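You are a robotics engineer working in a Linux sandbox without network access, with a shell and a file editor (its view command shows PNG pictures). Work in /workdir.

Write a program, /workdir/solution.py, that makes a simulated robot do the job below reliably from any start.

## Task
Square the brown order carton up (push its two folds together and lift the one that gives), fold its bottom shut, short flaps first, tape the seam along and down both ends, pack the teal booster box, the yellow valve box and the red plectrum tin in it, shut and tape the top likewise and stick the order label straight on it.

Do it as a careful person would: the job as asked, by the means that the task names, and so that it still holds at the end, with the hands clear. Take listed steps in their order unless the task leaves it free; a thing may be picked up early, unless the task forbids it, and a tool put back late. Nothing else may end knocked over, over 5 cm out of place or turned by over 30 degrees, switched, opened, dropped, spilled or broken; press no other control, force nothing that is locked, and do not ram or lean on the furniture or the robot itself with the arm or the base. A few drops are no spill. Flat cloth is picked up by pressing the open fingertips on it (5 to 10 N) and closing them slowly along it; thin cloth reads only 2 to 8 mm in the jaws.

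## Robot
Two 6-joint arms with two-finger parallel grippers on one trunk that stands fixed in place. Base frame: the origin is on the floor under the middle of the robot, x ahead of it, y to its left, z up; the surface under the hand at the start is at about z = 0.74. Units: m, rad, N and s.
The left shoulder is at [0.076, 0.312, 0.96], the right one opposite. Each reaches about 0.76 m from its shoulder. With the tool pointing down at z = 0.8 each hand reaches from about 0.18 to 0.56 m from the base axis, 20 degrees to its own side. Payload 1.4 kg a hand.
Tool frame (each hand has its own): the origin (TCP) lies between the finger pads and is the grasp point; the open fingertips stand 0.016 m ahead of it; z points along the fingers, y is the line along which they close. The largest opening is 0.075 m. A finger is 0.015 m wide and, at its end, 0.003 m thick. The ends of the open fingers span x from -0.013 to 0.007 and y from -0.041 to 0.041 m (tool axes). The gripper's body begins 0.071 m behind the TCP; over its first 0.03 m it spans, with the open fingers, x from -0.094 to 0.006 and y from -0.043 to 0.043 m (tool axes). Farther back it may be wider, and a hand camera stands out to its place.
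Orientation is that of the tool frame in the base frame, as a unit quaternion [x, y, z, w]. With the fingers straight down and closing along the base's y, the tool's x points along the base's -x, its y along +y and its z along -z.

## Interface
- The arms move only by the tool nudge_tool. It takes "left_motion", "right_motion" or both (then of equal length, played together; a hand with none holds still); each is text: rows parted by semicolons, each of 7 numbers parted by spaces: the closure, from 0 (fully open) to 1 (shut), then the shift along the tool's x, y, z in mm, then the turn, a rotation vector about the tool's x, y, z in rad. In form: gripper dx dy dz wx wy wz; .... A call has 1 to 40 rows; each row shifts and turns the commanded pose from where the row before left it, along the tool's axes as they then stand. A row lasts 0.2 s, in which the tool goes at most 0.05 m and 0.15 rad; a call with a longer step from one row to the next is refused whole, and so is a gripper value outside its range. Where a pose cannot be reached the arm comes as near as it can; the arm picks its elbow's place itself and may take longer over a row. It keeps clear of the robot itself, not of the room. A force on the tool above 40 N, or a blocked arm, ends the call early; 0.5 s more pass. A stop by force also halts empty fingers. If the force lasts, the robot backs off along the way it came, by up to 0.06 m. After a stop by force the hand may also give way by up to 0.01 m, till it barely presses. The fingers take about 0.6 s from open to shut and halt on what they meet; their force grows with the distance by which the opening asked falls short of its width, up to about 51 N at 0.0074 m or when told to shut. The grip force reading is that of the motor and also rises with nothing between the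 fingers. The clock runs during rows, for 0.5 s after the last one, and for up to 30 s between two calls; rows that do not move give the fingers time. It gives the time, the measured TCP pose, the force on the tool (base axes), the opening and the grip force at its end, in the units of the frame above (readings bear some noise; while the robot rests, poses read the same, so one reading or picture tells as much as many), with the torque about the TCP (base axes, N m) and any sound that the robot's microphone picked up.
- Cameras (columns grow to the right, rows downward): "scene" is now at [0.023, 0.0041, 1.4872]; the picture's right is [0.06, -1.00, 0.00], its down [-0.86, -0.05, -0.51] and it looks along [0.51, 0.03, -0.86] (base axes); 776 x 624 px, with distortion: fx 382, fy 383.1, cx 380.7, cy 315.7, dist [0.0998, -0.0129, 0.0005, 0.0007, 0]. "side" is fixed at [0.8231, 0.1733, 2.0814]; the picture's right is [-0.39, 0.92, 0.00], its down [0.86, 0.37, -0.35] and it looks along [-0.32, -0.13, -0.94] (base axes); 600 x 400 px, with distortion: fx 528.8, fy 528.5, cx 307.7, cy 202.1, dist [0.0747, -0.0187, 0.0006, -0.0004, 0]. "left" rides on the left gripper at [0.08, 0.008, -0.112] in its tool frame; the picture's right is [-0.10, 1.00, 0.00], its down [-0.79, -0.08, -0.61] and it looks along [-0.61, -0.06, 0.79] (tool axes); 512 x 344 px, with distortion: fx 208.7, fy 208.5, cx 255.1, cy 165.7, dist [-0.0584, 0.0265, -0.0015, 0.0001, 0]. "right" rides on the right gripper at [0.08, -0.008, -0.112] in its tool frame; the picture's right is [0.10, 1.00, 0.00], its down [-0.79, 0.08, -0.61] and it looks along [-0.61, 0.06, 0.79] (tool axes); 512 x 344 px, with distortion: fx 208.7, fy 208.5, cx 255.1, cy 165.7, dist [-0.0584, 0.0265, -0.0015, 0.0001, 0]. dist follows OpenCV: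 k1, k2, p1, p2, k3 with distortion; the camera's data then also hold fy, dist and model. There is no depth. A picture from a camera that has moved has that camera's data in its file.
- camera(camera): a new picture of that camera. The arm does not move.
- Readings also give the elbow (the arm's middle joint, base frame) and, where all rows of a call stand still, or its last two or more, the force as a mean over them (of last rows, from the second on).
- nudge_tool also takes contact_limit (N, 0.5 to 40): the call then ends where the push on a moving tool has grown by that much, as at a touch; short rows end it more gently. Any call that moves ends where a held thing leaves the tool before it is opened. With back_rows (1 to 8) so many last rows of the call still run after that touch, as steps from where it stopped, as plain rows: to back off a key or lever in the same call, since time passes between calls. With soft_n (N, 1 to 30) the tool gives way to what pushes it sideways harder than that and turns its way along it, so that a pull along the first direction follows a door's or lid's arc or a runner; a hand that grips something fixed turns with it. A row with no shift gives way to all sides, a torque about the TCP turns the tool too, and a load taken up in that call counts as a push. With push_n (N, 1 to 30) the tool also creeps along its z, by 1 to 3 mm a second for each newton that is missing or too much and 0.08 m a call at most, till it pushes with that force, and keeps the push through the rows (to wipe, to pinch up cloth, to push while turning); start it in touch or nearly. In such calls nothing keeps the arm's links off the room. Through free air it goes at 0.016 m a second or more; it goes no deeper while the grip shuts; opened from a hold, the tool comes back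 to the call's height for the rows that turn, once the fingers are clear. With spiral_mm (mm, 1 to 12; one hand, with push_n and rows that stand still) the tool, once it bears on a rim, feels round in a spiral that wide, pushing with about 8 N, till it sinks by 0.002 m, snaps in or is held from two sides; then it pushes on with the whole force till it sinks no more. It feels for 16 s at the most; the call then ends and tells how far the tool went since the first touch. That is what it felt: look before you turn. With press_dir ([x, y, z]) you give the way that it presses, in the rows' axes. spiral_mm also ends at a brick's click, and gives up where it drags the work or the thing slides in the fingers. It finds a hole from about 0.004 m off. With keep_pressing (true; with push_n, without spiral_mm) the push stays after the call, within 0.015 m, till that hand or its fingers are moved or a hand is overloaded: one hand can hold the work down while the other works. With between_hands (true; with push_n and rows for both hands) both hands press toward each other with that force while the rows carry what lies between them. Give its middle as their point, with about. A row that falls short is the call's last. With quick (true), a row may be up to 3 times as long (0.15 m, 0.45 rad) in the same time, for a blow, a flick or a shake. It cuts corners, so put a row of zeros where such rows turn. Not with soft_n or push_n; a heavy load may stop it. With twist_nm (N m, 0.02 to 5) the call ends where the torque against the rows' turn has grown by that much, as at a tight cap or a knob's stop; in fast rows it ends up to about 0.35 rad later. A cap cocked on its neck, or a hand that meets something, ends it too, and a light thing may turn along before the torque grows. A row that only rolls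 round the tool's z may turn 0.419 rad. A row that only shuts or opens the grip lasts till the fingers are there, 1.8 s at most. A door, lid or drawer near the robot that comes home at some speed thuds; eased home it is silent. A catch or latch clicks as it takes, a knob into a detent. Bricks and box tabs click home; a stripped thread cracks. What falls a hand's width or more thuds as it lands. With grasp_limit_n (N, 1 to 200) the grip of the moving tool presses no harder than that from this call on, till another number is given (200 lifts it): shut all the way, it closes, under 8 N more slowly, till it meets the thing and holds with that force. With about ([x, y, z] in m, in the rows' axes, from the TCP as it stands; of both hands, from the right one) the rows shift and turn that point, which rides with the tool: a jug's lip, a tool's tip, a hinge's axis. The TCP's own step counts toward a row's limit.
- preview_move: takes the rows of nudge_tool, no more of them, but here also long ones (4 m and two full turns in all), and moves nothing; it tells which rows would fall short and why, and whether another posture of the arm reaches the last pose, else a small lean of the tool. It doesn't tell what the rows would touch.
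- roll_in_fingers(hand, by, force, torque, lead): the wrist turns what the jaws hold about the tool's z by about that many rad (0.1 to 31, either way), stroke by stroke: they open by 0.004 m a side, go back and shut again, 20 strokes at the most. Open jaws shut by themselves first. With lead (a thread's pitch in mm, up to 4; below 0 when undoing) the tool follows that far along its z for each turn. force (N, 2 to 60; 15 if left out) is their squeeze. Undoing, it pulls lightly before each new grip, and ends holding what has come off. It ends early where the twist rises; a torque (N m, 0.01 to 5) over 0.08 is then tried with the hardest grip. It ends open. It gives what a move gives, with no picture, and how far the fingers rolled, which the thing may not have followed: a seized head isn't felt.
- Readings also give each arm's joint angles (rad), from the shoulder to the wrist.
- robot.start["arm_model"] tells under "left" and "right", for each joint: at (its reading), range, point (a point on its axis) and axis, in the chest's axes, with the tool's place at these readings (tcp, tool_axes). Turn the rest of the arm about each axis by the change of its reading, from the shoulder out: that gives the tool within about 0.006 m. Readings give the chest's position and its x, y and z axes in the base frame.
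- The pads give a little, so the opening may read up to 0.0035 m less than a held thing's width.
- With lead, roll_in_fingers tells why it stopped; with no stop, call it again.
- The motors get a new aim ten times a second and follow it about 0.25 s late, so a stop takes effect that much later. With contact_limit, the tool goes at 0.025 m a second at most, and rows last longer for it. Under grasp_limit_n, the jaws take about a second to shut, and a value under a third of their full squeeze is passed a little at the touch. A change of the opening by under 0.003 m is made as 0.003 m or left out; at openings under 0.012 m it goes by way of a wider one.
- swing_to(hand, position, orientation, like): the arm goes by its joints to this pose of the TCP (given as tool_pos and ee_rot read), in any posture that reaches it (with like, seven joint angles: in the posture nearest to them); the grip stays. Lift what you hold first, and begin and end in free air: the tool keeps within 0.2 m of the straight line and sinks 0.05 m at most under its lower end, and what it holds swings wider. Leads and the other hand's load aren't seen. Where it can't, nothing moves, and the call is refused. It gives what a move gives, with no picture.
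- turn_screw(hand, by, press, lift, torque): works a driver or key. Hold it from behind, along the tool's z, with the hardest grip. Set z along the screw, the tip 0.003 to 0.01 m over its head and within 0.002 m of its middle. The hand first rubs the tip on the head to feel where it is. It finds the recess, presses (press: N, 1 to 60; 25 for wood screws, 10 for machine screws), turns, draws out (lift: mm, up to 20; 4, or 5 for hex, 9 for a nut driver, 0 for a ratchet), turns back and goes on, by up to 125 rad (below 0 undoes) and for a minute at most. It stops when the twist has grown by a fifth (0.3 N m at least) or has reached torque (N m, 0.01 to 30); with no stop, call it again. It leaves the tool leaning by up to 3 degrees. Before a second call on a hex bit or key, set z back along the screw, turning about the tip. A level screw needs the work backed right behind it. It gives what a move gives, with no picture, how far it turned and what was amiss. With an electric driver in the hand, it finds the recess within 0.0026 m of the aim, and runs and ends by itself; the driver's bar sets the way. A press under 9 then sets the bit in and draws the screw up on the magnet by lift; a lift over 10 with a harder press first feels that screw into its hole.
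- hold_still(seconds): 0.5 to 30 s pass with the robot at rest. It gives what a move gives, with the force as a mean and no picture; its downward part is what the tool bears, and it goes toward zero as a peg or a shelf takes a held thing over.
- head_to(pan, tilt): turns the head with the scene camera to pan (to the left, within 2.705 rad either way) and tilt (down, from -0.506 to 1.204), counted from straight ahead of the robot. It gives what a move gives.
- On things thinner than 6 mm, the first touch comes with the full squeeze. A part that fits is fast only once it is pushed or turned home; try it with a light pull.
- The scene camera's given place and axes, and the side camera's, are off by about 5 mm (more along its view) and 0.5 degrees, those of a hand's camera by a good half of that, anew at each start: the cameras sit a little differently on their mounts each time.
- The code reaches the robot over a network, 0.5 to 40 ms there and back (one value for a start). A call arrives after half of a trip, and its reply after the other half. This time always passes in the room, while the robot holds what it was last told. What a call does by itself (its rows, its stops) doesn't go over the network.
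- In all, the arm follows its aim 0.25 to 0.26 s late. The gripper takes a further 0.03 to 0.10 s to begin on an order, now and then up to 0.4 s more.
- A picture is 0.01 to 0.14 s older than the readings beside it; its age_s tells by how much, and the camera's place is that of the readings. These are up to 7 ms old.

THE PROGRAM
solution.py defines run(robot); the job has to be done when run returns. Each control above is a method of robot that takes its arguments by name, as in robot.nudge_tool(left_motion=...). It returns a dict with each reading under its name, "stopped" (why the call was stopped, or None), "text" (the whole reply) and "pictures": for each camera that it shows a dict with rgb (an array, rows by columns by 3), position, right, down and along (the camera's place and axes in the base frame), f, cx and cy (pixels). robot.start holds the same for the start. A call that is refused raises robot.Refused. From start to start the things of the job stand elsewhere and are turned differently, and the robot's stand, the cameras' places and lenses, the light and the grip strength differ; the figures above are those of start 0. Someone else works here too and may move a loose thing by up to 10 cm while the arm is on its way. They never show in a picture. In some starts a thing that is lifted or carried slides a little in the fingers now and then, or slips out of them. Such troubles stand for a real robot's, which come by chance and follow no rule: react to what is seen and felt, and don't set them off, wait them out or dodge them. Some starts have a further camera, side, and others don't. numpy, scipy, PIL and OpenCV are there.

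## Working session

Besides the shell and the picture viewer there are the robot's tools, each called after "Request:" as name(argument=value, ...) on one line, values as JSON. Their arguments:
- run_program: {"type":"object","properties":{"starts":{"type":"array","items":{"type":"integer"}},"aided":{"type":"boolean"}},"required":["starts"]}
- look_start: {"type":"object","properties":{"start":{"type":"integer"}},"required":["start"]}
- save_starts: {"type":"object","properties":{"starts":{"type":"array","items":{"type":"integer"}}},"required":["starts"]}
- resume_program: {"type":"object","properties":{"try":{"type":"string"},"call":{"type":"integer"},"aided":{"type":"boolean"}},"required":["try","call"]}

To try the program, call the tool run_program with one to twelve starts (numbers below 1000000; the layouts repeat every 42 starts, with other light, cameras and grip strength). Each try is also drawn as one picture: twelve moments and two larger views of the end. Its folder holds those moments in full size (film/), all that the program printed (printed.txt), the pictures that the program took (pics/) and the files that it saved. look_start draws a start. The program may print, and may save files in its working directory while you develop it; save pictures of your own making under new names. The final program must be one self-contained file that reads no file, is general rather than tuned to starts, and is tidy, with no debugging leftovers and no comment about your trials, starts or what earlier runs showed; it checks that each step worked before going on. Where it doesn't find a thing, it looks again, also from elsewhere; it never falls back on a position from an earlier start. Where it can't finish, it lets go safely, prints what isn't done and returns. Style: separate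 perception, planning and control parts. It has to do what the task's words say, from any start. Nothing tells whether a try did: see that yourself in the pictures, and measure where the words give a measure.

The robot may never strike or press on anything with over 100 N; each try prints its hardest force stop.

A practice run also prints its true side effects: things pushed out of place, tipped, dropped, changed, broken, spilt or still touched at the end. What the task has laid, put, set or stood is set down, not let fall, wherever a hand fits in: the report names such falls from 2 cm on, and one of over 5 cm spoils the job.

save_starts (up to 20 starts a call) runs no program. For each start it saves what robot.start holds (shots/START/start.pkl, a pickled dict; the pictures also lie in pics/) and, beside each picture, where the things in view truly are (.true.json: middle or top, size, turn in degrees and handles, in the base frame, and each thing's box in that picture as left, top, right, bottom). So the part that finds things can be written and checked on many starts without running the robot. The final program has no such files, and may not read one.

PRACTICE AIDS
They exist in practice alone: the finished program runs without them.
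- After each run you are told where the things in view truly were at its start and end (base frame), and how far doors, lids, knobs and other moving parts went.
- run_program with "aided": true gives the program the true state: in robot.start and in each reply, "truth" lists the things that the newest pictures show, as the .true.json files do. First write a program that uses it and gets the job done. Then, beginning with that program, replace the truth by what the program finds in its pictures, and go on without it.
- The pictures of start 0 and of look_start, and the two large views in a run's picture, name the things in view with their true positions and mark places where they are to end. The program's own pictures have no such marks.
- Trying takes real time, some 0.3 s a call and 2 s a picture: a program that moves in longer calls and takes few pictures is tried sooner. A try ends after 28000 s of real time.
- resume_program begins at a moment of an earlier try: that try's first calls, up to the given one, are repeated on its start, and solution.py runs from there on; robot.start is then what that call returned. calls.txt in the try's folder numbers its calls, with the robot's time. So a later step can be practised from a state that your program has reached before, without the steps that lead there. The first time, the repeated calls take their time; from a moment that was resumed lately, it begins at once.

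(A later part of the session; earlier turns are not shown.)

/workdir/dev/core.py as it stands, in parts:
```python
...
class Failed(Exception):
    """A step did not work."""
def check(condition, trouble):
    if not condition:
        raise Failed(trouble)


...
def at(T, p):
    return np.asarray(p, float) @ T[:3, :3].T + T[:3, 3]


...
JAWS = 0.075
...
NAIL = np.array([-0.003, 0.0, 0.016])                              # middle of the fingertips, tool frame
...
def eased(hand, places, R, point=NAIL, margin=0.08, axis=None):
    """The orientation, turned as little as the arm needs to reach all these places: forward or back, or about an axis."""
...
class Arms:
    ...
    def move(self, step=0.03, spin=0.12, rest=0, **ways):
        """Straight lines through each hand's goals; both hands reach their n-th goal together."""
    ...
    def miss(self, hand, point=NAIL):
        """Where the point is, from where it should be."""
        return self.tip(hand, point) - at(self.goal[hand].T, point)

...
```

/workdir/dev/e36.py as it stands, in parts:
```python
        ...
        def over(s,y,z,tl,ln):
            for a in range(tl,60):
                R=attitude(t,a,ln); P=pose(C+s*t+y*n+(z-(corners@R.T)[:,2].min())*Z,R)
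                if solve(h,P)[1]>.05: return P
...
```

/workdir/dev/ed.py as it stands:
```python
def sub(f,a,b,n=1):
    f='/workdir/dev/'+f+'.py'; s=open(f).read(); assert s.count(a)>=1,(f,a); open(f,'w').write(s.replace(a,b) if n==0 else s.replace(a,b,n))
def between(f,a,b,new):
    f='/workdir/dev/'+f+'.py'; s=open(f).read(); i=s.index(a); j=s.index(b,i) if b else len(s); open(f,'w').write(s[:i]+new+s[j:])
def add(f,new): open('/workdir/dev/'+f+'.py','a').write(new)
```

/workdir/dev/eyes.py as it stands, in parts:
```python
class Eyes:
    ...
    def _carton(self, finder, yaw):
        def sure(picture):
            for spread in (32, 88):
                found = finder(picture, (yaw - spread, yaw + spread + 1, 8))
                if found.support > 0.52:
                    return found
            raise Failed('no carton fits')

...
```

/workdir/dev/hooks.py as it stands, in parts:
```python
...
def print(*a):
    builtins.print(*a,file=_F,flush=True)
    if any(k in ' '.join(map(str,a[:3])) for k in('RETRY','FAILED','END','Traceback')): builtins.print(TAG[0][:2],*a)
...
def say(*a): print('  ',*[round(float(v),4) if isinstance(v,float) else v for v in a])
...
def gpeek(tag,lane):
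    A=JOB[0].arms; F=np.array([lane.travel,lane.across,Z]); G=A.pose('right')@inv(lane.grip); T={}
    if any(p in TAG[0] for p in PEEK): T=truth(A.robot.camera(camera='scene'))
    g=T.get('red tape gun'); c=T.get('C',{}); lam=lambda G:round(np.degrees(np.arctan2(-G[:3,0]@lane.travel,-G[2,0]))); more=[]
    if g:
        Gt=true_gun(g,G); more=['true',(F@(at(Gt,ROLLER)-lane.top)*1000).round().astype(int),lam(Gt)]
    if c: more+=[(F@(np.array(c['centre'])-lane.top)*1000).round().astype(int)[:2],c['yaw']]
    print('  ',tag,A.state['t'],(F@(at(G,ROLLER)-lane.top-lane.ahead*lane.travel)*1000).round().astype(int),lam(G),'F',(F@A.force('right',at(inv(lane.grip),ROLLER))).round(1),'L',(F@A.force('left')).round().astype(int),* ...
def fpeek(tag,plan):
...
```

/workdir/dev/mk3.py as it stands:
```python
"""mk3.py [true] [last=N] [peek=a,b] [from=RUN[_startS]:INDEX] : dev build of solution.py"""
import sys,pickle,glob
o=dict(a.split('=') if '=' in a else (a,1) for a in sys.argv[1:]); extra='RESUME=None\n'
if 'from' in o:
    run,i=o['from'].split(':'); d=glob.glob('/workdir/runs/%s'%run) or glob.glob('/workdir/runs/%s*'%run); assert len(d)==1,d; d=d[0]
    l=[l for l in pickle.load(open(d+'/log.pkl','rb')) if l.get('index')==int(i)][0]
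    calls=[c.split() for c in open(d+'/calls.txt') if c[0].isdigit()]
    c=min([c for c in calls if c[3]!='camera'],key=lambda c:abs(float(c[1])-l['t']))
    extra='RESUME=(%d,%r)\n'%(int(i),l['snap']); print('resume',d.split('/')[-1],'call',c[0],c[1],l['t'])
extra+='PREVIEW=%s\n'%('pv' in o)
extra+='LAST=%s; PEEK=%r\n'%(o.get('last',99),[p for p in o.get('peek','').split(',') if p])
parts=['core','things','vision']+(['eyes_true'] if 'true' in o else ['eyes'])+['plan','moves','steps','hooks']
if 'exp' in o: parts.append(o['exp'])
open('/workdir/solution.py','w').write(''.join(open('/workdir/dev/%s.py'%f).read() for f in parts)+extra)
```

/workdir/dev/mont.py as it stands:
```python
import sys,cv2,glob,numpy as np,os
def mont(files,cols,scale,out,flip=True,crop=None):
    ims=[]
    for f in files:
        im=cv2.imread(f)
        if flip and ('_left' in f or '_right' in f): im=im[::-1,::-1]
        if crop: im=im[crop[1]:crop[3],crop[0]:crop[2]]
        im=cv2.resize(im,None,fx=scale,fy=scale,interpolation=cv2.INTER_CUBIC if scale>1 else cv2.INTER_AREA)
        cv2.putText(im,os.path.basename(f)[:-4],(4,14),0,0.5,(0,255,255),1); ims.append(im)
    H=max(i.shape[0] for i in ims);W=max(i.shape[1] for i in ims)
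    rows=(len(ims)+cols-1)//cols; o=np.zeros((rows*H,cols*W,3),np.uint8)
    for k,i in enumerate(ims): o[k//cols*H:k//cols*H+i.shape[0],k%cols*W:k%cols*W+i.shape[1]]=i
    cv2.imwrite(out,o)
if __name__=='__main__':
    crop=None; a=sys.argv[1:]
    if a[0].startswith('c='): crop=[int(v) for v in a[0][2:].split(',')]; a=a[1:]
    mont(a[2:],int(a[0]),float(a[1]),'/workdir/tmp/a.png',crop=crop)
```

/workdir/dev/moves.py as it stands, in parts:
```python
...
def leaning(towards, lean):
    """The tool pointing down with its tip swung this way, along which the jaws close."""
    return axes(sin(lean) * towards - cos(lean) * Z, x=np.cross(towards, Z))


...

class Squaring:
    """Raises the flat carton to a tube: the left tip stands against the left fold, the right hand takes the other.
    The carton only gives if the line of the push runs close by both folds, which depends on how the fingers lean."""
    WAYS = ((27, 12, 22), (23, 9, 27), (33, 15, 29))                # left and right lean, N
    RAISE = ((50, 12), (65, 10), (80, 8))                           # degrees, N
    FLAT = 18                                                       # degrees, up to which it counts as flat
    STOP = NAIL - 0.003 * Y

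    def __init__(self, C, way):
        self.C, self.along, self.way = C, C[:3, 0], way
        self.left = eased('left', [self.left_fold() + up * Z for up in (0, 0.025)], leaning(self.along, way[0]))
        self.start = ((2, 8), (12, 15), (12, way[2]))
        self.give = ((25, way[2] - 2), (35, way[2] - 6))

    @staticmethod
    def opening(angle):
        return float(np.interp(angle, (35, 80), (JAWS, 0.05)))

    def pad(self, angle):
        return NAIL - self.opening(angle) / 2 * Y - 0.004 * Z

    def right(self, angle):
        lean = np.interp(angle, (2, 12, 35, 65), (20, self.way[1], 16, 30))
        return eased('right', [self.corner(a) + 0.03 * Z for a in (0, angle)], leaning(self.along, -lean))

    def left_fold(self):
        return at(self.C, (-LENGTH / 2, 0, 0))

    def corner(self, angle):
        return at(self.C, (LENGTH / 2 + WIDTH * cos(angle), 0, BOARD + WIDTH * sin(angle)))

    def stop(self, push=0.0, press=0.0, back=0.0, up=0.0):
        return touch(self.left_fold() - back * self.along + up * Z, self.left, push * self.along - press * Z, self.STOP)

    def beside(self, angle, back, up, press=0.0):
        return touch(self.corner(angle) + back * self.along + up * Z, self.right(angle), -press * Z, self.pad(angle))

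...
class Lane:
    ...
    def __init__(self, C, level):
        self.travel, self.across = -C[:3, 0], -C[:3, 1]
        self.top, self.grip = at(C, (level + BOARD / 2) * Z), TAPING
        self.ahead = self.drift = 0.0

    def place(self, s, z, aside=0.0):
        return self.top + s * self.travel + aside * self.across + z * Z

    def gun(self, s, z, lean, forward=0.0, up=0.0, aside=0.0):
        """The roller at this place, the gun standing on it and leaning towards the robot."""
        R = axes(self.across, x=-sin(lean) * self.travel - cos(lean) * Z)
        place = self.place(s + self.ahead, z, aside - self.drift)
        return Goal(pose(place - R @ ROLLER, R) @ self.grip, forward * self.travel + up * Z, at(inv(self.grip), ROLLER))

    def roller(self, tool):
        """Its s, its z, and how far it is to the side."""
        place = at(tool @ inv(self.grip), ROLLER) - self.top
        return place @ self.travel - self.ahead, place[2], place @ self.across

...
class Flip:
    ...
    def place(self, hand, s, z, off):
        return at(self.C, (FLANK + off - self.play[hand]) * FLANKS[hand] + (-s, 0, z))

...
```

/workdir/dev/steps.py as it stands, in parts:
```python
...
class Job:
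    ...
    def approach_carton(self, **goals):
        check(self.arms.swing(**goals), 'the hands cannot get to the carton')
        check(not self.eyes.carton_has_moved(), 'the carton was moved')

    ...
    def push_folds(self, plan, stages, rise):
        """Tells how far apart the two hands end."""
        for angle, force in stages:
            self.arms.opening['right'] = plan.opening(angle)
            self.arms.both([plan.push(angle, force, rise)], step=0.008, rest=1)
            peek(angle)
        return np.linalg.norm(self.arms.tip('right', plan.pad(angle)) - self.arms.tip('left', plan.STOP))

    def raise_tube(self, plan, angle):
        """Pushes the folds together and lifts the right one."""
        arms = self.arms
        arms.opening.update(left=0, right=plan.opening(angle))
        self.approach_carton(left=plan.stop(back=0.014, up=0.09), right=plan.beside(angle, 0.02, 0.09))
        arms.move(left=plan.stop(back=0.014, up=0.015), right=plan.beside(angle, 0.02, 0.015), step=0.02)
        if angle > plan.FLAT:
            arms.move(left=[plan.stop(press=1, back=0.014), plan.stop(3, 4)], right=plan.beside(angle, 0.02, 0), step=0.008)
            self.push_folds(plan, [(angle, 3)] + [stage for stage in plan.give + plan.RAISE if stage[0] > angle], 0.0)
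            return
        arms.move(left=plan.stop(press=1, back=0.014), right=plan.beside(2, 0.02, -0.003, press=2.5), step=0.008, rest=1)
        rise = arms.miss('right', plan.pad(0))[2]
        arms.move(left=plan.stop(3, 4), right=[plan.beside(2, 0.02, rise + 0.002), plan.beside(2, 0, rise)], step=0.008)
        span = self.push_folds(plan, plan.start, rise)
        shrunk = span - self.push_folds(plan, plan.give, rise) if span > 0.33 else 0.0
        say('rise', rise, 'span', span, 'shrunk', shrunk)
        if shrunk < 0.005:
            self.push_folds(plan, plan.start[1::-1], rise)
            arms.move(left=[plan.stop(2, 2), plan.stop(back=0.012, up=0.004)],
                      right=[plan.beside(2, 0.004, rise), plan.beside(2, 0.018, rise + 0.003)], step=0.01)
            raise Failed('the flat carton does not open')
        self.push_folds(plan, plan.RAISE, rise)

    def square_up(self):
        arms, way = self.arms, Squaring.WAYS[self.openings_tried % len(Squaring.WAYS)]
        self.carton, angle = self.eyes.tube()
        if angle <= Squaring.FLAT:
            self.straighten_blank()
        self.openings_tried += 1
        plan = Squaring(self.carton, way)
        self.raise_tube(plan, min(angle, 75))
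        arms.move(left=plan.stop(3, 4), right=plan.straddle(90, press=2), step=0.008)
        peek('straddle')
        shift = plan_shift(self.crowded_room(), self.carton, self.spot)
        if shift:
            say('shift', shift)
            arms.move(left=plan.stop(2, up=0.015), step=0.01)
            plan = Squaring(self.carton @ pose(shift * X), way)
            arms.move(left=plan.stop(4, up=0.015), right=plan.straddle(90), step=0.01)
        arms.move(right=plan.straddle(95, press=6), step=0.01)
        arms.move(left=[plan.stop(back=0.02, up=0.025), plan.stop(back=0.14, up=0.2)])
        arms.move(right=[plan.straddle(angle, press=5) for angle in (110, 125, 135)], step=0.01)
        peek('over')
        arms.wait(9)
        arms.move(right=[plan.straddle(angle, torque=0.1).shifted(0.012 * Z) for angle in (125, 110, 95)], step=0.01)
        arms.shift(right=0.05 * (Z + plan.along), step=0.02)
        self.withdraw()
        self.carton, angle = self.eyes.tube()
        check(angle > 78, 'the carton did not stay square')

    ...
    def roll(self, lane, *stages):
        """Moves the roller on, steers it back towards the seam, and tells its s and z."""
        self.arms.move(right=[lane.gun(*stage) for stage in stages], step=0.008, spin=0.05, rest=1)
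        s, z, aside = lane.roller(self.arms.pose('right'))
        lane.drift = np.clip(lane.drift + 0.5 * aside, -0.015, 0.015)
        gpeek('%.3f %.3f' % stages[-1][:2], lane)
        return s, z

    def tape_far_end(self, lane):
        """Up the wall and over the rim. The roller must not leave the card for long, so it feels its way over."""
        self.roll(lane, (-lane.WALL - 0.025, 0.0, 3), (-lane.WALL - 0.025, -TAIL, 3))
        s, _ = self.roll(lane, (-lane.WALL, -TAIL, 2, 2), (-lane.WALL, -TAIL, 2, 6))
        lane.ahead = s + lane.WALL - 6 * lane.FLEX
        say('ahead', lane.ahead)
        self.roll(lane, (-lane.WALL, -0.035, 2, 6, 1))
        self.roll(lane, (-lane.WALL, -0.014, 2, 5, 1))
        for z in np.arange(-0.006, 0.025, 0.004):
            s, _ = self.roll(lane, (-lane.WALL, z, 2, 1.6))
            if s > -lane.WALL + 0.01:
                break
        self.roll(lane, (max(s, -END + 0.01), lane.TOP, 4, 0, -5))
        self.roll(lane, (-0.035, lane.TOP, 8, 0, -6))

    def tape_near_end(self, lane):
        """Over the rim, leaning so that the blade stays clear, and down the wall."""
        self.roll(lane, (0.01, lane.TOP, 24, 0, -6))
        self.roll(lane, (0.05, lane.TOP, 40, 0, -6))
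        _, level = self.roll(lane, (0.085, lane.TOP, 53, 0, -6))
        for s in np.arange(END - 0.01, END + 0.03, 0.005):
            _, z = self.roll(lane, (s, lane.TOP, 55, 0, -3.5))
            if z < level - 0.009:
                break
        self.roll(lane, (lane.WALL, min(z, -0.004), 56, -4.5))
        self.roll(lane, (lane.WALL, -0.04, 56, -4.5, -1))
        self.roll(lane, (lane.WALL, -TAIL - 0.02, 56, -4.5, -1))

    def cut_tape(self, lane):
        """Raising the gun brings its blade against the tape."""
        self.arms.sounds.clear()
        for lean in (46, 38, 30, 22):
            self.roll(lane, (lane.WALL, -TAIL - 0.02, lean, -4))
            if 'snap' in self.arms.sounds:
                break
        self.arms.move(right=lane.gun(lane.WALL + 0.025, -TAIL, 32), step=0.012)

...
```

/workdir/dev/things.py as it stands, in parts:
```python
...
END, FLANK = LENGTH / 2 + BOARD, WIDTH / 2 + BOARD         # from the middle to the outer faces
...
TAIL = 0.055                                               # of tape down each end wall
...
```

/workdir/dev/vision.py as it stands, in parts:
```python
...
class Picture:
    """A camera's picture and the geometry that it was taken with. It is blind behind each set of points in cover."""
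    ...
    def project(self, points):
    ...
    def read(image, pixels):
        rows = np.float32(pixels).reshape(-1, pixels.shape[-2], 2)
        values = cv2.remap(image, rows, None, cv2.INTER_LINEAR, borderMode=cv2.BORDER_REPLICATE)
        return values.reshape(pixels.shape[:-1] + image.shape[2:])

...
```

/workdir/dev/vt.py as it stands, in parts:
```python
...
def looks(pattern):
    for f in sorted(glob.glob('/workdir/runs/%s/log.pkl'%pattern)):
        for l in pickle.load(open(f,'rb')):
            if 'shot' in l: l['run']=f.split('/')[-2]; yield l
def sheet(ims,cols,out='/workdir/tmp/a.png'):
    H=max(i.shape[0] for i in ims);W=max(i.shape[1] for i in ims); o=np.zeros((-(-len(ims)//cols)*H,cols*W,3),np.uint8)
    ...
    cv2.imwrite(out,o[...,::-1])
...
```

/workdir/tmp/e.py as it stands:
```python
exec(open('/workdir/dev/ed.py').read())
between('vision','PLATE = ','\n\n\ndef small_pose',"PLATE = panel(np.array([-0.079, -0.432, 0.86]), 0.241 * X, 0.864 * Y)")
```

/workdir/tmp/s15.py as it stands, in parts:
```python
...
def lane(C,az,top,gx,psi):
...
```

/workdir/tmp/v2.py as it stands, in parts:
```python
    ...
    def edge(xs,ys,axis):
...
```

```bash
cd /workdir; python3 - <<'EOF'
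exec(open('/workdir/dev/ed.py').read())
sub('eyes','found.support > 0.52','found.support > 0.58')
between('moves','class Squaring:','    def left_fold','''class Squaring:
    """Raises the flat carton to a tube: the left tip stands against the left fold, the right hand takes the other.
    The carton only gives if the line of the push runs through both creases, so each fold is met by a fingertip's edge."""
    WAYS = ((0.0, 20), (-0.0015, 24), (0.0015, 26))                 # m over the right crease, N
    START = ((2, 8), (8, 13))                                       # degrees, N
    RAISE = ((50, 12), (65, 10), (80, 8))
    FLAT = 18                                                       # degrees, up to which it counts as flat
    STOP = NAIL - 0.003 * Y

    def __init__(self, C, way):
        self.C, self.along = C, C[:3, 0]
        self.higher, force = way
        self.give = ((8, force), (16, force - 3), (25, 15), (35, 13))
        self.left = eased('left', [self.left_fold() + up * Z for up in (0, 0.025)], leaning(self.along, 27))

    @staticmethod
    def opening(angle):
        return float(np.interp(angle, (35, 80), (JAWS, 0.05)))

    def pad(self, angle):
        return NAIL - self.opening(angle) / 2 * Y - np.interp(angle, (16, 50), (0, 0.004)) * Z

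    def right(self, angle):
        lean = np.interp(angle, (2, 12, 35, 65), (20, 15, 16, 30))
        return eased('right', [self.corner(a) + 0.03 * Z for a in (0, angle)], leaning(self.along, -lean))

''')
between('steps','    def raise_tube','    def square_up','''    def meet_right_fold(self, plan):
        """Feels the table, and brings the fingertip to the fold at the height of its crease. Tells how much too high it is read."""
        arms = self.arms
        arms.move(left=plan.stop(press=1, back=0.014), right=plan.beside(2, 0.02, -0.008, press=2.5), step=0.008, rest=1)
        rise = aim = arms.miss('right', plan.pad(0))[2] + plan.higher
        arms.move(left=plan.stop(3, 4), right=plan.beside(2, 0.02, aim), step=0.008)
        for _ in range(5):
            arms.move(right=[plan.beside(2, 0.016, aim), plan.beside(2, 0, aim)], step=0.004, rest=1)
            too_high = arms.miss('right', plan.pad(0))[2] + aim - rise
            say('too high', too_high)
            if abs(too_high) < 0.0013:
                break
            aim -= 0.8 * too_high
        return rise

    def raise_tube(self, plan, angle):
        """Pushes the folds together and lifts the right one."""
        arms = self.arms
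        arms.opening.update(left=0, right=plan.opening(angle))
        self.approach_carton(left=plan.stop(back=0.014, up=0.09), right=plan.beside(angle, 0.02, 0.09))
        arms.move(left=plan.stop(back=0.014, up=0.015), right=plan.beside(angle, 0.02, 0.012), step=0.02)
        if angle > plan.FLAT:
            arms.move(left=[plan.stop(press=1, back=0.014), plan.stop(3, 4)], right=plan.beside(angle, 0.02, -0.004), step=0.008)
            self.push_folds(plan, [(angle, 3)] + [stage for stage in plan.give + plan.RAISE if stage[0] > angle], -0.004)
            return
        rise = self.meet_right_fold(plan)
        span = self.push_folds(plan, plan.START, rise)
        shrunk = span - self.push_folds(plan, plan.give, rise) if span > 0.33 else 0.0
        say('rise', rise, 'span', span, 'shrunk', shrunk)
        if shrunk < 0.005:
            self.push_folds(plan, plan.START[::-1], rise)
            arms.move(left=[plan.stop(2, 2), plan.stop(back=0.012, up=0.004)],
                      right=[plan.beside(2, 0.004, rise), plan.beside(2, 0.018, rise)], step=0.01)
            raise Failed('the flat carton does not open')
        self.push_folds(plan, plan.RAISE, rise)

''')
sub('moves','self.ahead = self.drift = 0.0','self.ahead = self.higher = self.drift = 0.0                  # of the reading, from the roller itself')
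sub('moves','self.place(s + self.ahead, z, aside - self.drift)','self.place(s + self.ahead, z + self.higher, aside - self.drift)')
sub('moves','- self.ahead, place[2], place','- self.ahead, place[2] - self.higher, place')
between('steps','        gpeek(','    def cut_tape','''        gpeek('%.3f %.3f' % stages[-1][:2], lane)
        check(abs(s - stages[-1][0]) < 0.04, 'the tape gun is stuck')
        return s, z

    def tape_far_end(self, lane):
        """Up the wall and over the rim. The roller must not leave the card for long, so it feels its way over."""
        self.roll(lane, (-lane.WALL - 0.025, 0.0, 3), (-lane.WALL - 0.025, -TAIL, 3))
        s, _ = self.roll(lane, (-lane.WALL, -TAIL, 2, 2), (-lane.WALL, -TAIL, 2, 6))
        lane.ahead = s + lane.WALL - 6 * lane.FLEX
        say('ahead', lane.ahead)
        self.roll(lane, (-lane.WALL, -0.035, 2, 6, 1))
        self.roll(lane, (-lane.WALL, -0.014, 2, 5, 1))
        for z in np.arange(-0.004, 0.035, 0.004):
            s, height = self.roll(lane, (-lane.WALL + np.clip(0.6 * z, 0, 0.01), z, 2, 1.6))
            if s > -END + 0.007:
                break
        self.roll(lane, (s + 0.002, height, 3, 0.4, -3), (s + 0.012, lane.TOP, 4, 0, -5))
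        self.roll(lane, (-0.035, lane.TOP, 8, 0, -6))

    def tape_near_end(self, lane):
        """Over the rim, leaning so that the blade stays clear, and down the wall."""
        self.roll(lane, (0.01, lane.TOP, 24, 0, -6))
        self.roll(lane, (0.045, lane.TOP, 40, 0, -6))
        self.roll(lane, (0.07, lane.TOP, 53, 0, -6))
        _, z = self.roll(lane, (0.075, lane.TOP, 55, 0, -3))
        lane.higher += z - lane.TOP + 3 * lane.FLEX
        for ahead in np.arange(0.085, END + 0.04, 0.005):
            s, z = self.roll(lane, (ahead, lane.TOP, 55, 0, -3))
            if z < 0:
                break
        lane.ahead += s - lane.WALL
        self.roll(lane, (lane.WALL, -0.012, 56, -0.8, -1.5))
        self.roll(lane, (lane.WALL, -0.022, 56, -3, -1))
        self.roll(lane, (lane.WALL, -0.04, 56, -4.5, -1))
        self.roll(lane, (lane.WALL, -TAIL - 0.005, 56, -4.5, -1))

''')
sub('steps','(lane.WALL, -TAIL - 0.02, lean, -4)','(lane.WALL, -TAIL - 0.005, lean, -4)')
sub('hooks','-lane.ahead*lane.travel)*1000)','-lane.ahead*lane.travel-lane.higher*Z)*1000)')
EOF
python3 dev/mk3.py peek=tap
```

```text
(no output)
```

Request:
run_program(starts=[33,21], aided=true)

```text
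start 33: the program ran to its end; ended at 583 s after 544 calls; force stops 0; side effects: none; picture: runs/073_start33/film.png
truly, at the start (base frame, m): brown order carton middle [0.425, -0.006, 0.742], turned -67.0 degrees; teal booster box middle [0.346, 0.263, 0.765], turned -91.0 degrees; brown order carton inside top [0.384, -0.023, 0.818], turned -67.0 degrees; yellow valve box middle [0.429, 0.262, 0.764], turned -91.0 degrees; red plectrum tin middle [0.511, 0.261, 0.755], turned -91.0 degrees; order label middle [0.712, -0.219, 0.815], turned -103.0 degrees; cress seedling middle [0.25, -0.72, 0.913], turned 80.0 degrees; order tray middle [0.428, 0.262, 0.746], turned -91.0 degrees; brown order carton left bottom flap middle [0.334, -0.007, 0.748], turned to 0.0 degrees (shut 90.0, open 0.0); brown order carton left wall middle [0.412, 0.027, 0.748], turned to 2.0 degrees (shut 90.0, open 0.0); red tape gun middle [0.496, -0.372, 0.769], turned 0.0 degrees; brown order carton front bottom flap middle [0.344, -0.041, 0.742], turned to 0.0 degrees (shut 90.0, open 0.0); brown order carton left top flap middle [0.49, 0.06, 0.748], turned to 0.0 degrees (shut 90.0, open 0.0); brown order carton right bottom flap middle [0.42, -0.209, 0.744], turned to -0.0 degrees (shut 90.0, open 0.0); brown order carton back bottom flap middle [0.402, -0.179, 0.751], turned to 0.0 degrees (shut 90.0, open 0.0); brown order carton front top flap middle [0.507, 0.029, 0.742], turned to 0.0 degrees (shut 90.0, open 0.0)
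truly, at the end (base frame, m): brown order carton middle [0.396, -0.089, 0.866], turned -35.0 degrees; teal booster box middle [0.346, 0.263, 0.765], turned -91.0 degrees; brown order carton inside top [0.44, -0.026, 0.911], turned -35.0 degrees; yellow valve box middle [0.429, 0.262, 0.764], turned -91.0 degrees; red plectrum tin middle [0.511, 0.261, 0.755], turned -91.0 degrees; order label middle [0.712, -0.219, 0.815], turned -103.0 degrees; cress seedling middle [0.25, -0.72, 0.913], turned 80.0 degrees; kitchen scale tare button middle [0.544, 0.545, 0.899], slid to -0.0 (shut 0.0, open 0.002); order tray middle [0.428, 0.262, 0.746], turned -91.0 degrees; red tape gun middle [0.526, -0.408, 0.769], turned 40.0 degrees; brown order carton front bottom flap middle [0.418, -0.058, 0.917], turned to 90.5 degrees (shut 90.0, open 0.0); brown order carton left wall middle [0.35, 0.037, 0.866], turned to 88.3 degrees (shut 90.0, open 0.0); kitchen scale middle [0.63, 0.6, 0.889], turned -90.0 degrees
truly, parts that move: brown order carton left bottom flap turns from 90 (shut) to 0 (open) degrees: 0 at the start, 0 to 161.1 on the way, 96.9 at the end; brown order carton left wall turns from 90 (shut) to 0 (open) degrees: 2 at the start, 2 to 135 on the way, 88.3 at the end; brown order carton front bottom flap turns from 90 (shut) to 0 (open) degrees: 0 at the start, -0.1 to 90.6 on the way, 90.5 at the end; brown order carton left top flap turns from 90 (shut) to 0 (open) degrees: 0 at the start, 0 to 3 on the way, 1 at the end; brown order carton right bottom flap turns from 90 (shut) to 0 (open) degrees: -0 at the start, -0 to 160.9 on the way, 96.4 at the end; brown order carton back bottom flap turns from 90 (shut) to 0 (open) degrees: 0 at the start, -19.4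 to 90.6 on the way, 90.5 at the end; brown order carton front top flap turns from 90 (shut) to 0 (open) degrees: 0 at the start, -0.7 to 4.5 on the way, 1.6 at the end; kitchen scale tare button slides from 0 (shut) to 2 (open) mm: -0 at the start, -0 to -0 on the way, -0 at the end
5:    RETRY 327.3 stopped in row 6 (right hand): the held thing left the tool; the commanded pose is now the measured one
5:    RETRY 450.2 the tape does not cover the seam
5:    RETRY 573.8 the tape does not cover the seam
5: FAILED 5:taping the bottom the tape does not cover the seam

start 21: the program ran to its end; ended at 518 s after 441 calls; force stops 0; side effects: none; picture: runs/073_start21/film.png
truly, at the start (base frame, m): brown order carton middle [0.385, 0.046, 0.742], turned -110.0 degrees; teal booster box middle [0.486, 0.321, 0.765], turned 95.0 degrees; brown order carton inside top [0.343, 0.061, 0.818], turned -110.0 degrees; yellow valve box middle [0.403, 0.314, 0.764], turned 95.0 degrees; red plectrum tin middle [0.321, 0.307, 0.755], turned 95.0 degrees; order label middle [0.603, -0.09, 0.815], turned -109.0 degrees; order tray middle [0.404, 0.314, 0.746], turned 95.0 degrees; cress seedling middle [0.2, -0.62, 0.913], turned 80.0 degrees; brown order carton left bottom flap middle [0.317, 0.108, 0.748], turned to 0.0 degrees (shut 90.0, open 0.0); red tape gun middle [0.446, -0.3, 0.769], turned 0.0 degrees; brown order carton front bottom flap middle [0.302, 0.076, 0.742], turned to 0.0 degrees (shut 90.0, open 0.0); brown order carton left wall middle [0.397, 0.079, 0.748], turned to 2.0 degrees (shut 90.0, open 0.0); brown order carton right top flap middle [0.403, -0.157, 0.744], turned to -0.0 degrees (shut 90.0, open 0.0); brown order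 carton left top flap middle [0.477, 0.05, 0.748], turned to 0.0 degrees (shut 90.0, open 0.0); brown order carton right wall middle [0.323, -0.128, 0.744], turned to 2.0 degrees (shut 90.0, open 0.0); heated propagator warmth selector middle [0.4, -0.721, 0.894], turned to 0.0 degrees (shut 0.0, open 150.0)
truly, at the end (base frame, m): brown order carton middle [0.332, -0.001, 0.792], turned 158.0 degrees; teal booster box middle [0.379, 0.098, 0.768], turned 161.0 degrees; brown order carton inside top [0.361, 0.07, 0.748], turned 158.0 degrees; yellow valve box middle [0.403, 0.314, 0.764], turned 95.0 degrees; red plectrum tin middle [0.321, 0.307, 0.755], turned 95.0 degrees; order label middle [0.603, -0.09, 0.815], turned -109.0 degrees; brown order carton front top flap middle [0.333, 0.0, 0.881], turned to 1.3 degrees (shut 90.0, open 0.0); brown order carton back top flap middle [0.395, 0.14, 0.881], turned to -0.6 degrees (shut 90.0, open 0.0); brown order carton left top flap middle [0.468, 0.028, 0.877], turned to -0.0 degrees (shut 90.0, open 0.0); brown order carton right top flap middle [0.26, 0.111, 0.877], turned to -0.0 degrees (shut 90.0, open 0.0); cress seedling middle [0.2, -0.62, 0.913], turned 80.0 degrees; brown order carton back wall middle [0.395, 0.139, 0.792], turned to 87.7 degrees (shut 90.0, open 0.0); brown order carton left wall middle [0.468, 0.028, 0.792], turned to 92.3 degrees (shut 90.0, open 0.0); brown order carton right wall middle [0.26, 0.111, 0.792], turned to 92.3 degrees (shut 90.0, open 0.0); brown order carton front bottom flap middle [0.347, 0.034, 0.742], turned to 90.3 degrees (shut 90.0, open 0.0); brown order carton left bottom flap middle [0.433, 0.043, 0.746], turned to 90.0 degrees (shut 90.0, open 0.0)
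truly, parts that move: brown order carton left bottom flap turns from 90 (shut) to 0 (open) degrees: 0 at the start, 0 to 161.3 on the way, 90 at the end; brown order carton front bottom flap turns from 90 (shut) to 0 (open) degrees: 0 at the start, -1.5 to 90.5 on the way, 90.3 at the end; brown order carton left wall turns from 90 (shut) to 0 (open) degrees: 2 at the start, 2 to 135 on the way, 92.3 at the end; brown order carton right top flap turns from 90 (shut) to 0 (open) degrees: -0 at the start, -0 to -0 on the way, -0 at the end; brown order carton left top flap turns from 90 (shut) to 0 (open) degrees: 0 at the start, 0 to 0 on the way, -0 at the end; brown order carton right wall turns from 90 (shut) to 0 (open) degrees: 2 at the start, 2 to 135 on the way, 92.3 at the end; heated propagator warmth selector turns from 0 (shut) to 150 (open) degrees: 0 at the start, 0 to 0 on the way, 0 at the end; kitchen scale tare button slides from 0 (shut) to 2 (open) mm: -0 at the start, -0 to -0 on the way, -0 at the end
6:    RETRY 475.7 the carton did not swing round
7: Traceback (most recent call last):
  File "solution.py", line 2100, in run
    job.attempt(step)
    ~~~~~~~~~~~^^^^^^
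  File "solution.py", line 1478, in attempt
    return step()
  File "solution.py", line 1917, in pack
    check(self.is_packed(name), 'the %s is not in the carton' % name)
          ~~~~~~~~~~~~~~^^^^^^
  File "solution.py", line 1883, in is_packed
    ipeek()
    ~~~~~^^
  File "solution.py", line 2072, in ipeek
    J=JOB[0]; T=truth(J.robot.camera(camera=cam))
                      ^^^^^^^
AttributeError: 'Job' object has no attribute 'robot'. Did you mean: 'room'?
```

```bash
cd /workdir; awk '/^1:/{p=1} /^2:/{p=0} p' runs/073_start33/detail.txt | grep "too high\|rise" | cut -c1-100;  awk '/^5:/{p=1} p' runs/073_start33/detail.txt | sed -n 1,62p | cut -c1-150
```

```text
   too high -0.0035
   too high -0.0011
   rise -0.0026 span 0.3548 shrunk 0.014
5:taping the bottom 287.5 real 485
   > gun_at_hand 295.2 [ 403 -400  768] 4 err [  0 -12  -1] 4 1.0
   width 0.0218
   > gun 310.0 [ 455 -473  769] 40 err [-1  1  0] -1 0.992
   > gun_at_hand 321.6 [ 452 -472  767] 46 err [-4  2 -2] 5 0.996
   width 0.0218
  ! 327.3 stopped in row 6 (right hand): the held thing left the tool; the commanded pose is now the measured one
   RETRY 327.3 stopped in row 6 (right hand): the held thing left the tool; the commanded pose is now the measured one
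   > gun 336.7 [ 464 -490  769] 43 err [-2  2  0] -1 0.998
   > gun_at_hand 345.1 [ 463 -490  767] 49 err [-3  2 -2] 5 0.999
   width 0.0218
   > held_gun 363.6 [-8 21  3] err [0 0 1] 0.702
   -0.150 -0.055 367.1 [-151    3  -60] 3 F [ 0.  -0.   0.9] L [ -3   0 -20] true [-152    3  -63] 3 [ 2 77] -35.0
   -0.126 -0.055 368.9 [-118    1  -63] 1 F [5.6 0.4 1.3] L [ -3   0 -20] true [-127    2  -66] 1 [ 2 77] -35.0
   ahead 0.0005
   -0.126 -0.035 370.2 [-119    0  -40] 0 F [5.6 0.2 2. ] L [ -3   0 -20] true [-125    0  -43] 1 [ 3 76] -35.0 rip
   -0.126 -0.014 371.6 [-120   -1  -23] 1 F [4.7 1.1 2.3] L [ -3   0 -20] true [-125    0  -26] 1 [ 3 76] -35.0 rip
   -0.126 -0.004 372.8 [-123    0   -9] 1 F [1.5 0.2 0.4] L [ -3   0 -20] true [-126   -1  -11] 1 [ 2 77] -35.0
   -0.126 0.000 373.7 [-123    0   -5] 1 F [1.5 0.2 0.2] L [ -3   0 -20] true [-124    0   -7] 1 [ 2 77] -35.0
   -0.123 0.004 374.7 [-122   -1   -1] 1 F [1.6 0.7 0.9] L [ -3   0 -20] true [-125   -1   -3] 1 [ 2 77] -35.0
   -0.121 0.008 375.6 [-119   -2    5] 1 F [1.5 0.9 1.4] L [ -3   0 -20] true [-122   -1    2] 2 [ 2 77] -35.0
   -0.118 0.012 376.6 [-113   -2   12] 1 F [1.3 1.  1. ] L [ -3   0 -20] true [-116   -2    9] 1 [ 2 77] -35.0
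   -0.116 0.016 377.6 [-99   0  14] -1 F [0.5 1.1 0.9] L [ -3   0 -20] true [-100    0   11] -1 [ 2 77] -35.0
   -0.087 0.012 379.3 [-87   2  12] 3 F [-0.1 -0.7 -5.6] L [ -3   0 -20] true [-88   1  11] 4 [ 2 77] -35.0 rip
   -0.035 0.012 381.9 [-40   0  13] 8 F [ 0.3 -0.1 -6. ] L [ -3   0 -20] true [-42  -4  10] 9 [ 2 77] -35.0 rip
   0.010 0.012 392.9 [ 3  1 14] 25 F [ 0.4 -0.  -6. ] L [ -1   0 -19] true [ 0 -3 10] 26 [ 2 77] -35.0 rip, rip
   0.045 0.012 396.1 [40  4 13] 41 F [ 0.1 -0.5 -6.2] L [ -1   0 -19] true [34 -4 11] 42 [ 2 77] -35.0 rip, rip
   0.070 0.012 398.7 [62  5 12] 54 F [ 0.8  0.  -5.7] L [ -1   0 -19] true [55 -7 10] 56 [ 2 77] -35.0 rip
   0.075 0.012 399.9 [69  3 13] 56 F [-0.3 -1.1 -3.4] L [ -1   0 -19] true [63 -9 11] 58 [ 2 77] -35.0 rip
   0.085 0.012 401.0 [83 -1  9] 55 F [ 0.  -0.2 -3.1] L [ -1   0 -19] true [ 77 -16  11] 58 [ 2 77] -35.0
   0.090 0.012 402.0 [88 -1  9] 55 F [-0.2 -0.3 -3.3] L [ -1   0 -19] true [ 82 -13  11] 58 [ 2 77] -35.0
   0.095 0.012 403.0 [94  0  9] 55 F [-0.2 -0.3 -3.1] L [ -1   0 -19] true [ 87 -13  12] 57 [ 2 77] -35.0
   0.100 0.012 403.9 [98  0  9] 55 F [ 0.  -0.1 -3.1] L [ -2   0 -19] true [ 93 -14  10] 57 [ 2 77] -35.0
   0.105 0.012 404.9 [103  -1  10] 55 F [ 0.1 -0.  -3.1] L [ -2   0 -19] true [ 97 -14  11] 57 [ 2 77] -35.0
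   0.110 0.012 405.9 [107  -1  10] 55 F [ 0.5  0.3 -2.8] L [ -1   0 -19] true [101 -15  11] 57 [ 2 77] -35.0
   0.115 0.012 406.8 [113  -1   9] 55 F [ 0.3  0.2 -2.8] L [ -1   0 -19] true [109 -14  10] 57 [ 2 77] -35.0
   0.120 0.012 407.8 [129  -1  -3] 53 F [-1.3 -1.1 -1.4] L [ -1   0 -19] true [125 -14  -4] 55 [ 2 77] -35.0
   0.126 -0.012 409.4 [127   1 -20] 56 F [-0.5 -0.4  0.7] L [ -1   0 -19] true [126 -13 -22] 57 [ 2 77] -35.0
   0.126 -0.022 410.5 [124   1 -25] 56 F [-2.7 -0.8  0.4] L [ -1   0 -19] true [125 -14 -27] 58 [ 2 77] -35.0
   0.126 -0.040 411.9 [123   1 -42] 56 F [-4.5 -1.  -0.1] L [ -1   0 -19] true [124 -15 -42] 58 [ 2 77] -35.0
   0.126 -0.060 413.3 [123   1 -62] 57 F [-4.9 -1.3 -0.5] L [ -1   0 -19] true [124 -16 -62] 58 [ 2 77] -35.0
   0.126 -0.060 415.0 [121  -4 -62] 47 F [-3.   0.8  0.3] L [ -1   0 -19] true [124 -16 -63] 48 [ 2 77] -35.0
   0.126 -0.060 416.6 [122  -5 -59] 39 F [-3.3  0.7 -0.7] L [ -1   0 -19] true [126 -15 -63] 40 [ 2 77] -35.0 snap
   > gun 450.2 [ 466 -478  769] 40 err [1 2 0] 0 0.984
   > seam_is_taped 450.2 False [-0.01 -0.01  0.02  0.33  0.47  0.45  0.44  0.47  0.46  0.47  0.47  0.46  0.49  0.48  0.49  0.5   0.52  0.52  0.55  0.5
   RETRY 450.2 the tape does not cover the seam
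   > gun_at_hand 468.0 [ 462 -478  768] 44 err [-3  2 -1] 4 0.996
   width 0.0218
   > held_gun 486.2 [-10  20   3] err [-1  1  2] 0.666
   -0.150 -0.055 489.8 [-150    3  -61] 3 F [-0.  -0.1  1. ] L [ -5   0 -22] true [-152    3  -64] 3 [ 2 77] -35.0
   -0.126 -0.055 491.5 [-117    2  -62] 0 F [5.6 0.1 1.2] L [ -5   0 -22] true [-126    3  -66] 1 [ 2 77] -35.0
   ahead 0.0018
   -0.126 -0.035 492.9 [-119   -1  -42] 0 F [5.6 0.6 2.4] L [ -5   0 -22] true [-127    0  -47] 2 [ 2 77] -35.0 rip
   -0.126 -0.014 494.3 [-120   -2  -21] 1 F [4.7 1.1 2.3] L [ -5   0 -22] true [-126   -1  -26] 2 [ 2 77] -35.0 rip
   -0.126 -0.004 495.4 [-123   -1  -12] 1 F [1.6 1.1 1.4] L [ -5   0 -22] true [-124   -2  -15] 1 [ 2 77] -35.0
   -0.126 0.000 496.4 [-123    0   -9] 1 F [1.6 1.3 1.5] L [ -5   0 -22] true [-126    0  -12] 2 [ 2 77] -35.0
   -0.123 0.004 497.4 [-122    1   -6] 1 F [1.7 1.4 1.7] L [ -5   0 -22] true [-126    0  -11] 2 [ 2 77] -35.0
   -0.121 0.008 498.3 [-122    1    1] 1 F [1.8 0.9 1.7] L [ -5   0 -22] true [-126   -1   -4] 2 [ 2 77] -35.0
   -0.118 0.012 499.3 [-117   -3    8] 2 F [1.6 1.4 1.5] L [ -5   0 -22] true [-119   -4    4] 2 [ 2 78] -35.0
   -0.116 0.016 500.2 [-113   -1   12] 1 F [1.5 1.3 1.3] L [ -5   0 -22] true [-116   -2    8] 2 [ 2 78] -35.0
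   -0.116 0.020 501.2 [-98   0  14] -1 F [0.5 1.5 1.4] L [ -5   0 -22] true [-100    0   10] 0 [ 2 78] -35.0
   -0.086 0.012 503.0 [-84   2  13] 3 F [-0.3 -0.9 -5.8] L [ -5   0 -22] true [-86  -1  10] 4 [ 2 78] -35.0 rip
```

```bash
cd /workdir; awk '/^5:/{p=1} p' runs/073_start21/detail.txt | awk '/-0.035 0.012/{p=1} p' | cut -c1-190 | sed 's/L \[[^]]*\]//' | head -60; grep seam runs/073_start33/detail.txt | cut -c1-220; grep -A1 seam runs/073_start33/detail.txt | head -2 | tail -1
```

```text
   -0.035 0.012 361.5 [-42   2   9] 9 F [ 0.4 -0.5 -5.9]  true [-44   1  10] 10 [-4 72] -35.0 rip
   0.010 0.012 372.7 [6 3 9] 25 F [ 0.3  0.  -5.5]  true [ 5  2 11] 26 [-4 76] -35.0 rip, rip
   0.045 0.012 376.0 [40  3  9] 41 F [ 0.  -0.6 -5.8]  true [40  6 11] 42 [-4 76] -35.0 rip, rip
   0.070 0.012 378.6 [67  3 10] 53 F [-0.4 -1.6 -5.4]  true [66  9 12] 55 [-4 76] -35.0 rip
   0.075 0.012 379.9 [73  0 12] 55 F [-0.4 -1.2 -2.7]  true [73  5 12] 57 [-4 76] -35.0
   0.085 0.012 381.1 [87 -5  9] 54 F [ 0.   0.1 -2.3]  true [89  0 11] 55 [-4 76] -35.0
   0.090 0.012 382.1 [93 -2  9] 54 F [-0.5 -0.5 -2.8]  true [95  4 10] 55 [-4 76] -35.0
   0.095 0.012 383.1 [97 -1  9] 54 F [-0.1 -0.  -2.4]  true [97  4 11] 56 [-4 76] -35.0
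   0.100 0.012 384.1 [102  -1  10] 54 F [-0.2 -0.2 -2.5]  true [105   3  10] 55 [-4 76] -35.0
   0.105 0.012 385.2 [107   0  10] 54 F [-0.3 -0.3 -2.5]  true [108   5  11] 56 [-4 76] -35.0
   0.110 0.012 386.2 [119   0   2] 53 F [-1.1 -1.1 -1.7]  true [121   5   1] 54 [-4 76] -35.0 rip
   0.115 0.012 387.2 [122   2  -5] 53 F [-0.2 -0.2 -0.3]  true [124   6  -5] 54 [-4 76] -35.0
   0.126 -0.012 388.9 [126   0 -17] 55 F [-0.6 -0.3  0.2]  true [125   5 -18] 56 [-4 76] -35.0
   0.126 -0.022 390.1 [123   1 -23] 56 F [-2.4 -0.2  0.6]  true [124   6 -23] 56 [-4 76] -35.0
   0.126 -0.040 391.5 [123   1 -40] 56 F [-4.2 -0.8  0.3]  true [123   6 -40] 57 [-4 76] -35.0 rip
   0.126 -0.060 392.9 [123   0 -59] 56 F [-4.6 -0.8 -0.3]  true [123   6 -59] 56 [-4 76] -35.0 rip
   0.126 -0.060 394.8 [122   0 -59] 47 F [-4.5 -1.4 -1.2]  true [123   3 -59] 47 [-4 76] -35.0
   0.126 -0.060 396.4 [122   0 -58] 39 F [-4.7 -2.  -2.3]  true [125   3 -59] 39 [-4 76] -35.0 snap
   > gun 432.4 [ 424 -417  769] 51 err [0 1 0] 0 0.999
   > carton 432.4 [388  34] -35 105 9 66 69 err [4 1] -0.2 90 lb=97 lw=92 sup 0.65
   > seam_is_taped 432.4 True [0.39 0.38 0.41 0.4  0.42 0.44 0.46 0.48 0.51 0.5  0.47 0.46 0.5  0.49 0.49 0.51 0.5  0.53 0.51 0.55 0.56 0.17 0.17 0.14]
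6:turning the carton over 432.4 real 922
   > carton_is_upright 432.4 False 0.555 0.651
   > carton 432.4 [387  34] -35 108 3 66 66 err [4 1] -0.1 90 lb=97 lw=92 sup 0.64
   play 0.002 0.0039
   rise 453.1 miss [1 1 2] [ 2 -2  7] F [-5 -3  0] [ 4  7 -1]
   rise 455.3 miss [-3  1 -7] [ 4 -2  5] F [-3 -3  1] [ 3  7 -2]
   rise 457.2 miss [-1  0 -6] [ 2 -2  6] F [-3 -3  1] [ 3  7 -1]
   rise 459.0 miss [ 0  1 -4] [ 0 -1  6] F [-3 -4  0] [2 4 0]
   sink 462.4 miss [ 1 -1  3] [-1 -1  3] F [-3 -4  0] [3 5 0]
   sink 463.9 miss [ 2 -1  1] [ 1 -2  4] F [-3 -3  1] [3 7 0]
   sink 465.6 miss [ 0 -1  1] [ 2 -3  4] F [-3 -3  0] [ 4  8 -1]
  PV 465.6 right hand would fall short: row 5 (row 5: the arm would meet the robot's body; short by 0.006 m and 0.0 rad; no clear posture rea
   sink 467.5 miss [-2 -2 -1] [ 8 -4 11] F [-4 -1  1] [ 3  8 -1]
  PV 467.5 right hand would fall short: row 1 (row 1: the arm would meet the robot's body; short by 0.012 m and 0.035 rad; no clear posture r
  PV 468.7 right hand would fall short: row 1 (row 1: the arm would meet the robot's body; short by 0.023 m and 0.035 rad; another posture of
   > carton_is_upright 475.7 False 0.704 0.775
   RETRY 475.7 the carton did not swing round
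   > carton_is_upright 480.4 True 0.734 0.767
   > carton 480.4 [355  65] -27 3 0 3 0 err [-2  2] 0.3 90  sup 0.8
7:packing the teal booster box 480.4 real 1033
   > carton 480.4 [355  64] -27 3 0 3 0 err [-3  2] 0.3 90  sup 0.82
   > carton 480.4 [355  65] -27 3 0 3 0 err [-3  2] 0.4 90  sup 0.8
   > item 480.4 [489 324 765] -85 err [3 3 0] 0 0.751
   > item_at_hand 496.9 [490 322 764] -92 err [ 4  1 -1] -7 0.594
   teal booster box width 0.0546 tilt 0 (0, 0) [0.003 0.    0.002]
   down 513.1 miss [ 1 -3  4] [-2 -2 -2] F [ 0  1 -3] [0 0 0]
   > item_is_inside 518.0 True 0.494
Traceback (most recent call last):
  File "solution.py", line 2100, in run
    job.attempt(step)
    ~~~~~~~~~~~^^^^^^
  File "solution.py", line 1478, in attempt
    return step()
  File "solution.py", line 1917, in pack
    check(self.is_packed(name), 'the %s is not in the carton' % name)
          ~~~~~~~~~~~~~~^^^^^^
  File "solution.py", line 1883, in is_packed
    ipeek()
    ~~~~~^^
FAILED 5:taping the bottom the tape does not cover the seam
   RETRY 450.2 the tape does not cover the seam
```

```bash
cd /workdir; cat > tmp/v8.py <<'EOF'
exec(open('/workdir/dev/vt.py').read())
ims=[]
for l in looks('073_start*'):
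    if l['what']=='seam_is_taped':
        P=Picture(l['shot'],l['mount']); C,lev=l['args']; c=P.project(at(C,(0,0,.13))).astype(int)
        ims.append(cv2.resize(P.rgb[c[1]-90:c[1]+100,c[0]-100:c[0]+100].astype(np.uint8),None,fx=2,fy=2,interpolation=cv2.INTER_CUBIC)); print(l['run'],l['t'])
sheet(ims,3)
EOF
python3 tmp/v8.py
```

```text
073_start21 432.4
073_start33 450.2
073_start33 573.8
```

View /workdir/tmp/a.png

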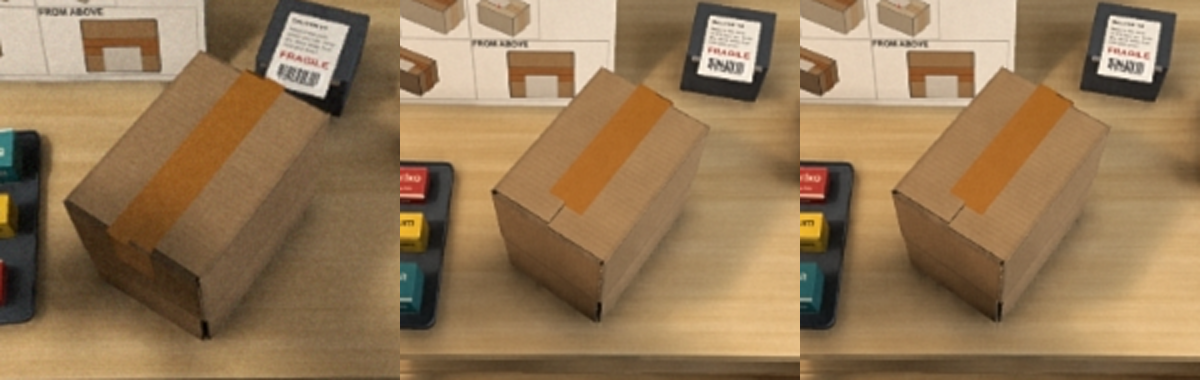

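```bash
cd /workdir; ls runs/073_start33/pics | grep png | sed -n '1,200p' | tr '\n' ' ' | cut -c1-600; echo; grep camera runs/073_start33/calls.txt | awk '$2>380 && $2<404' | head -8 | cut -c1-80
```

```text
000_left.png 000_right.png 000_scene.png 000_side.png 004_scene.png 005_scene.png 006_scene.png 007_scene.png 008_scene.png 009_scene.png 013_scene.png 026_scene.png 030_scene.png 085_scene.png 086_scene.png 087_scene.png 091_scene.png 108_scene.png 109_scene.png 113_scene.png 129_scene.png 130_scene.png 134_scene.png 154_scene.png 155_scene.png 158_scene.png 190_scene.png 191_scene.png 194_scene.png 226_scene.png 227_scene.png 230_right.png 250_scene.png 251_scene.png 252_scene.png 255_right.png 271_scene.png 272_scene.png 275_right.png 285_scene.png 290_scene.png 293_scene.png 296_scene.png 

300 381.9 s camera
309 392.9 s camera
312 396.1 s camera
315 398.7 s camera
318 399.9 s camera
321 401.1 s camera
324 402.0 s camera
327 403.0 s camera
```

```bash
cd /workdir; ls runs/073_start33/pics | grep png | sed -n '48,75p' | tr '\n' ' '; python3 dev/mont.py c=230,100,560,440 3 1.2 runs/073_start33/pics/{300,312,315}_scene.png
```

```text
311_scene.png 314_scene.png 317_scene.png 320_scene.png 323_scene.png 326_scene.png 335_scene.png 338_scene.png 341_scene.png 344_scene.png 347_scene.png 350_scene.png 353_scene.png 356_scene.png 359_scene.png 362_scene.png 365_scene.png 368_scene.png 371_scene.png 374_scene.png 377_scene.png 380_scene.png 383_scene.png 386_scene.png 410_scene.png 411_scene.png 412_scene.png 421_scene.png [ WARN:0@0.015] global loadsave.cpp:275 findDecoder imread_('runs/073_start33/pics/300_scene.png'): can't open/read file: check file path/integrity
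Traceback (most recent call last):
  File "/workdir/dev/mont.py", line 17, in <module>
    mont(a[2:],int(a[0]),float(a[1]),'/workdir/tmp/a.png',crop=crop)
    ~~~~^^^^^^^^^^^^^^^^^^^^^^^^^^^^^^^^^^^^^^^^^^^^^^^^^^^^^^^^^^^^
  File "/workdir/dev/mont.py", line 7, in mont
    if crop: im=im[crop[1]:crop[3],crop[0]:crop[2]]
                ~~^^^^^^^^^^^^^^^^^^^^^^^^^^^^^^^^^
TypeError: 'NoneType' object is not subscriptable
```

```bash
cd /workdir; python3 dev/mont.py c=230,100,560,440 3 1.2 runs/073_start33/pics/{323,338,341}_scene.png
```

```text
(no output)
```

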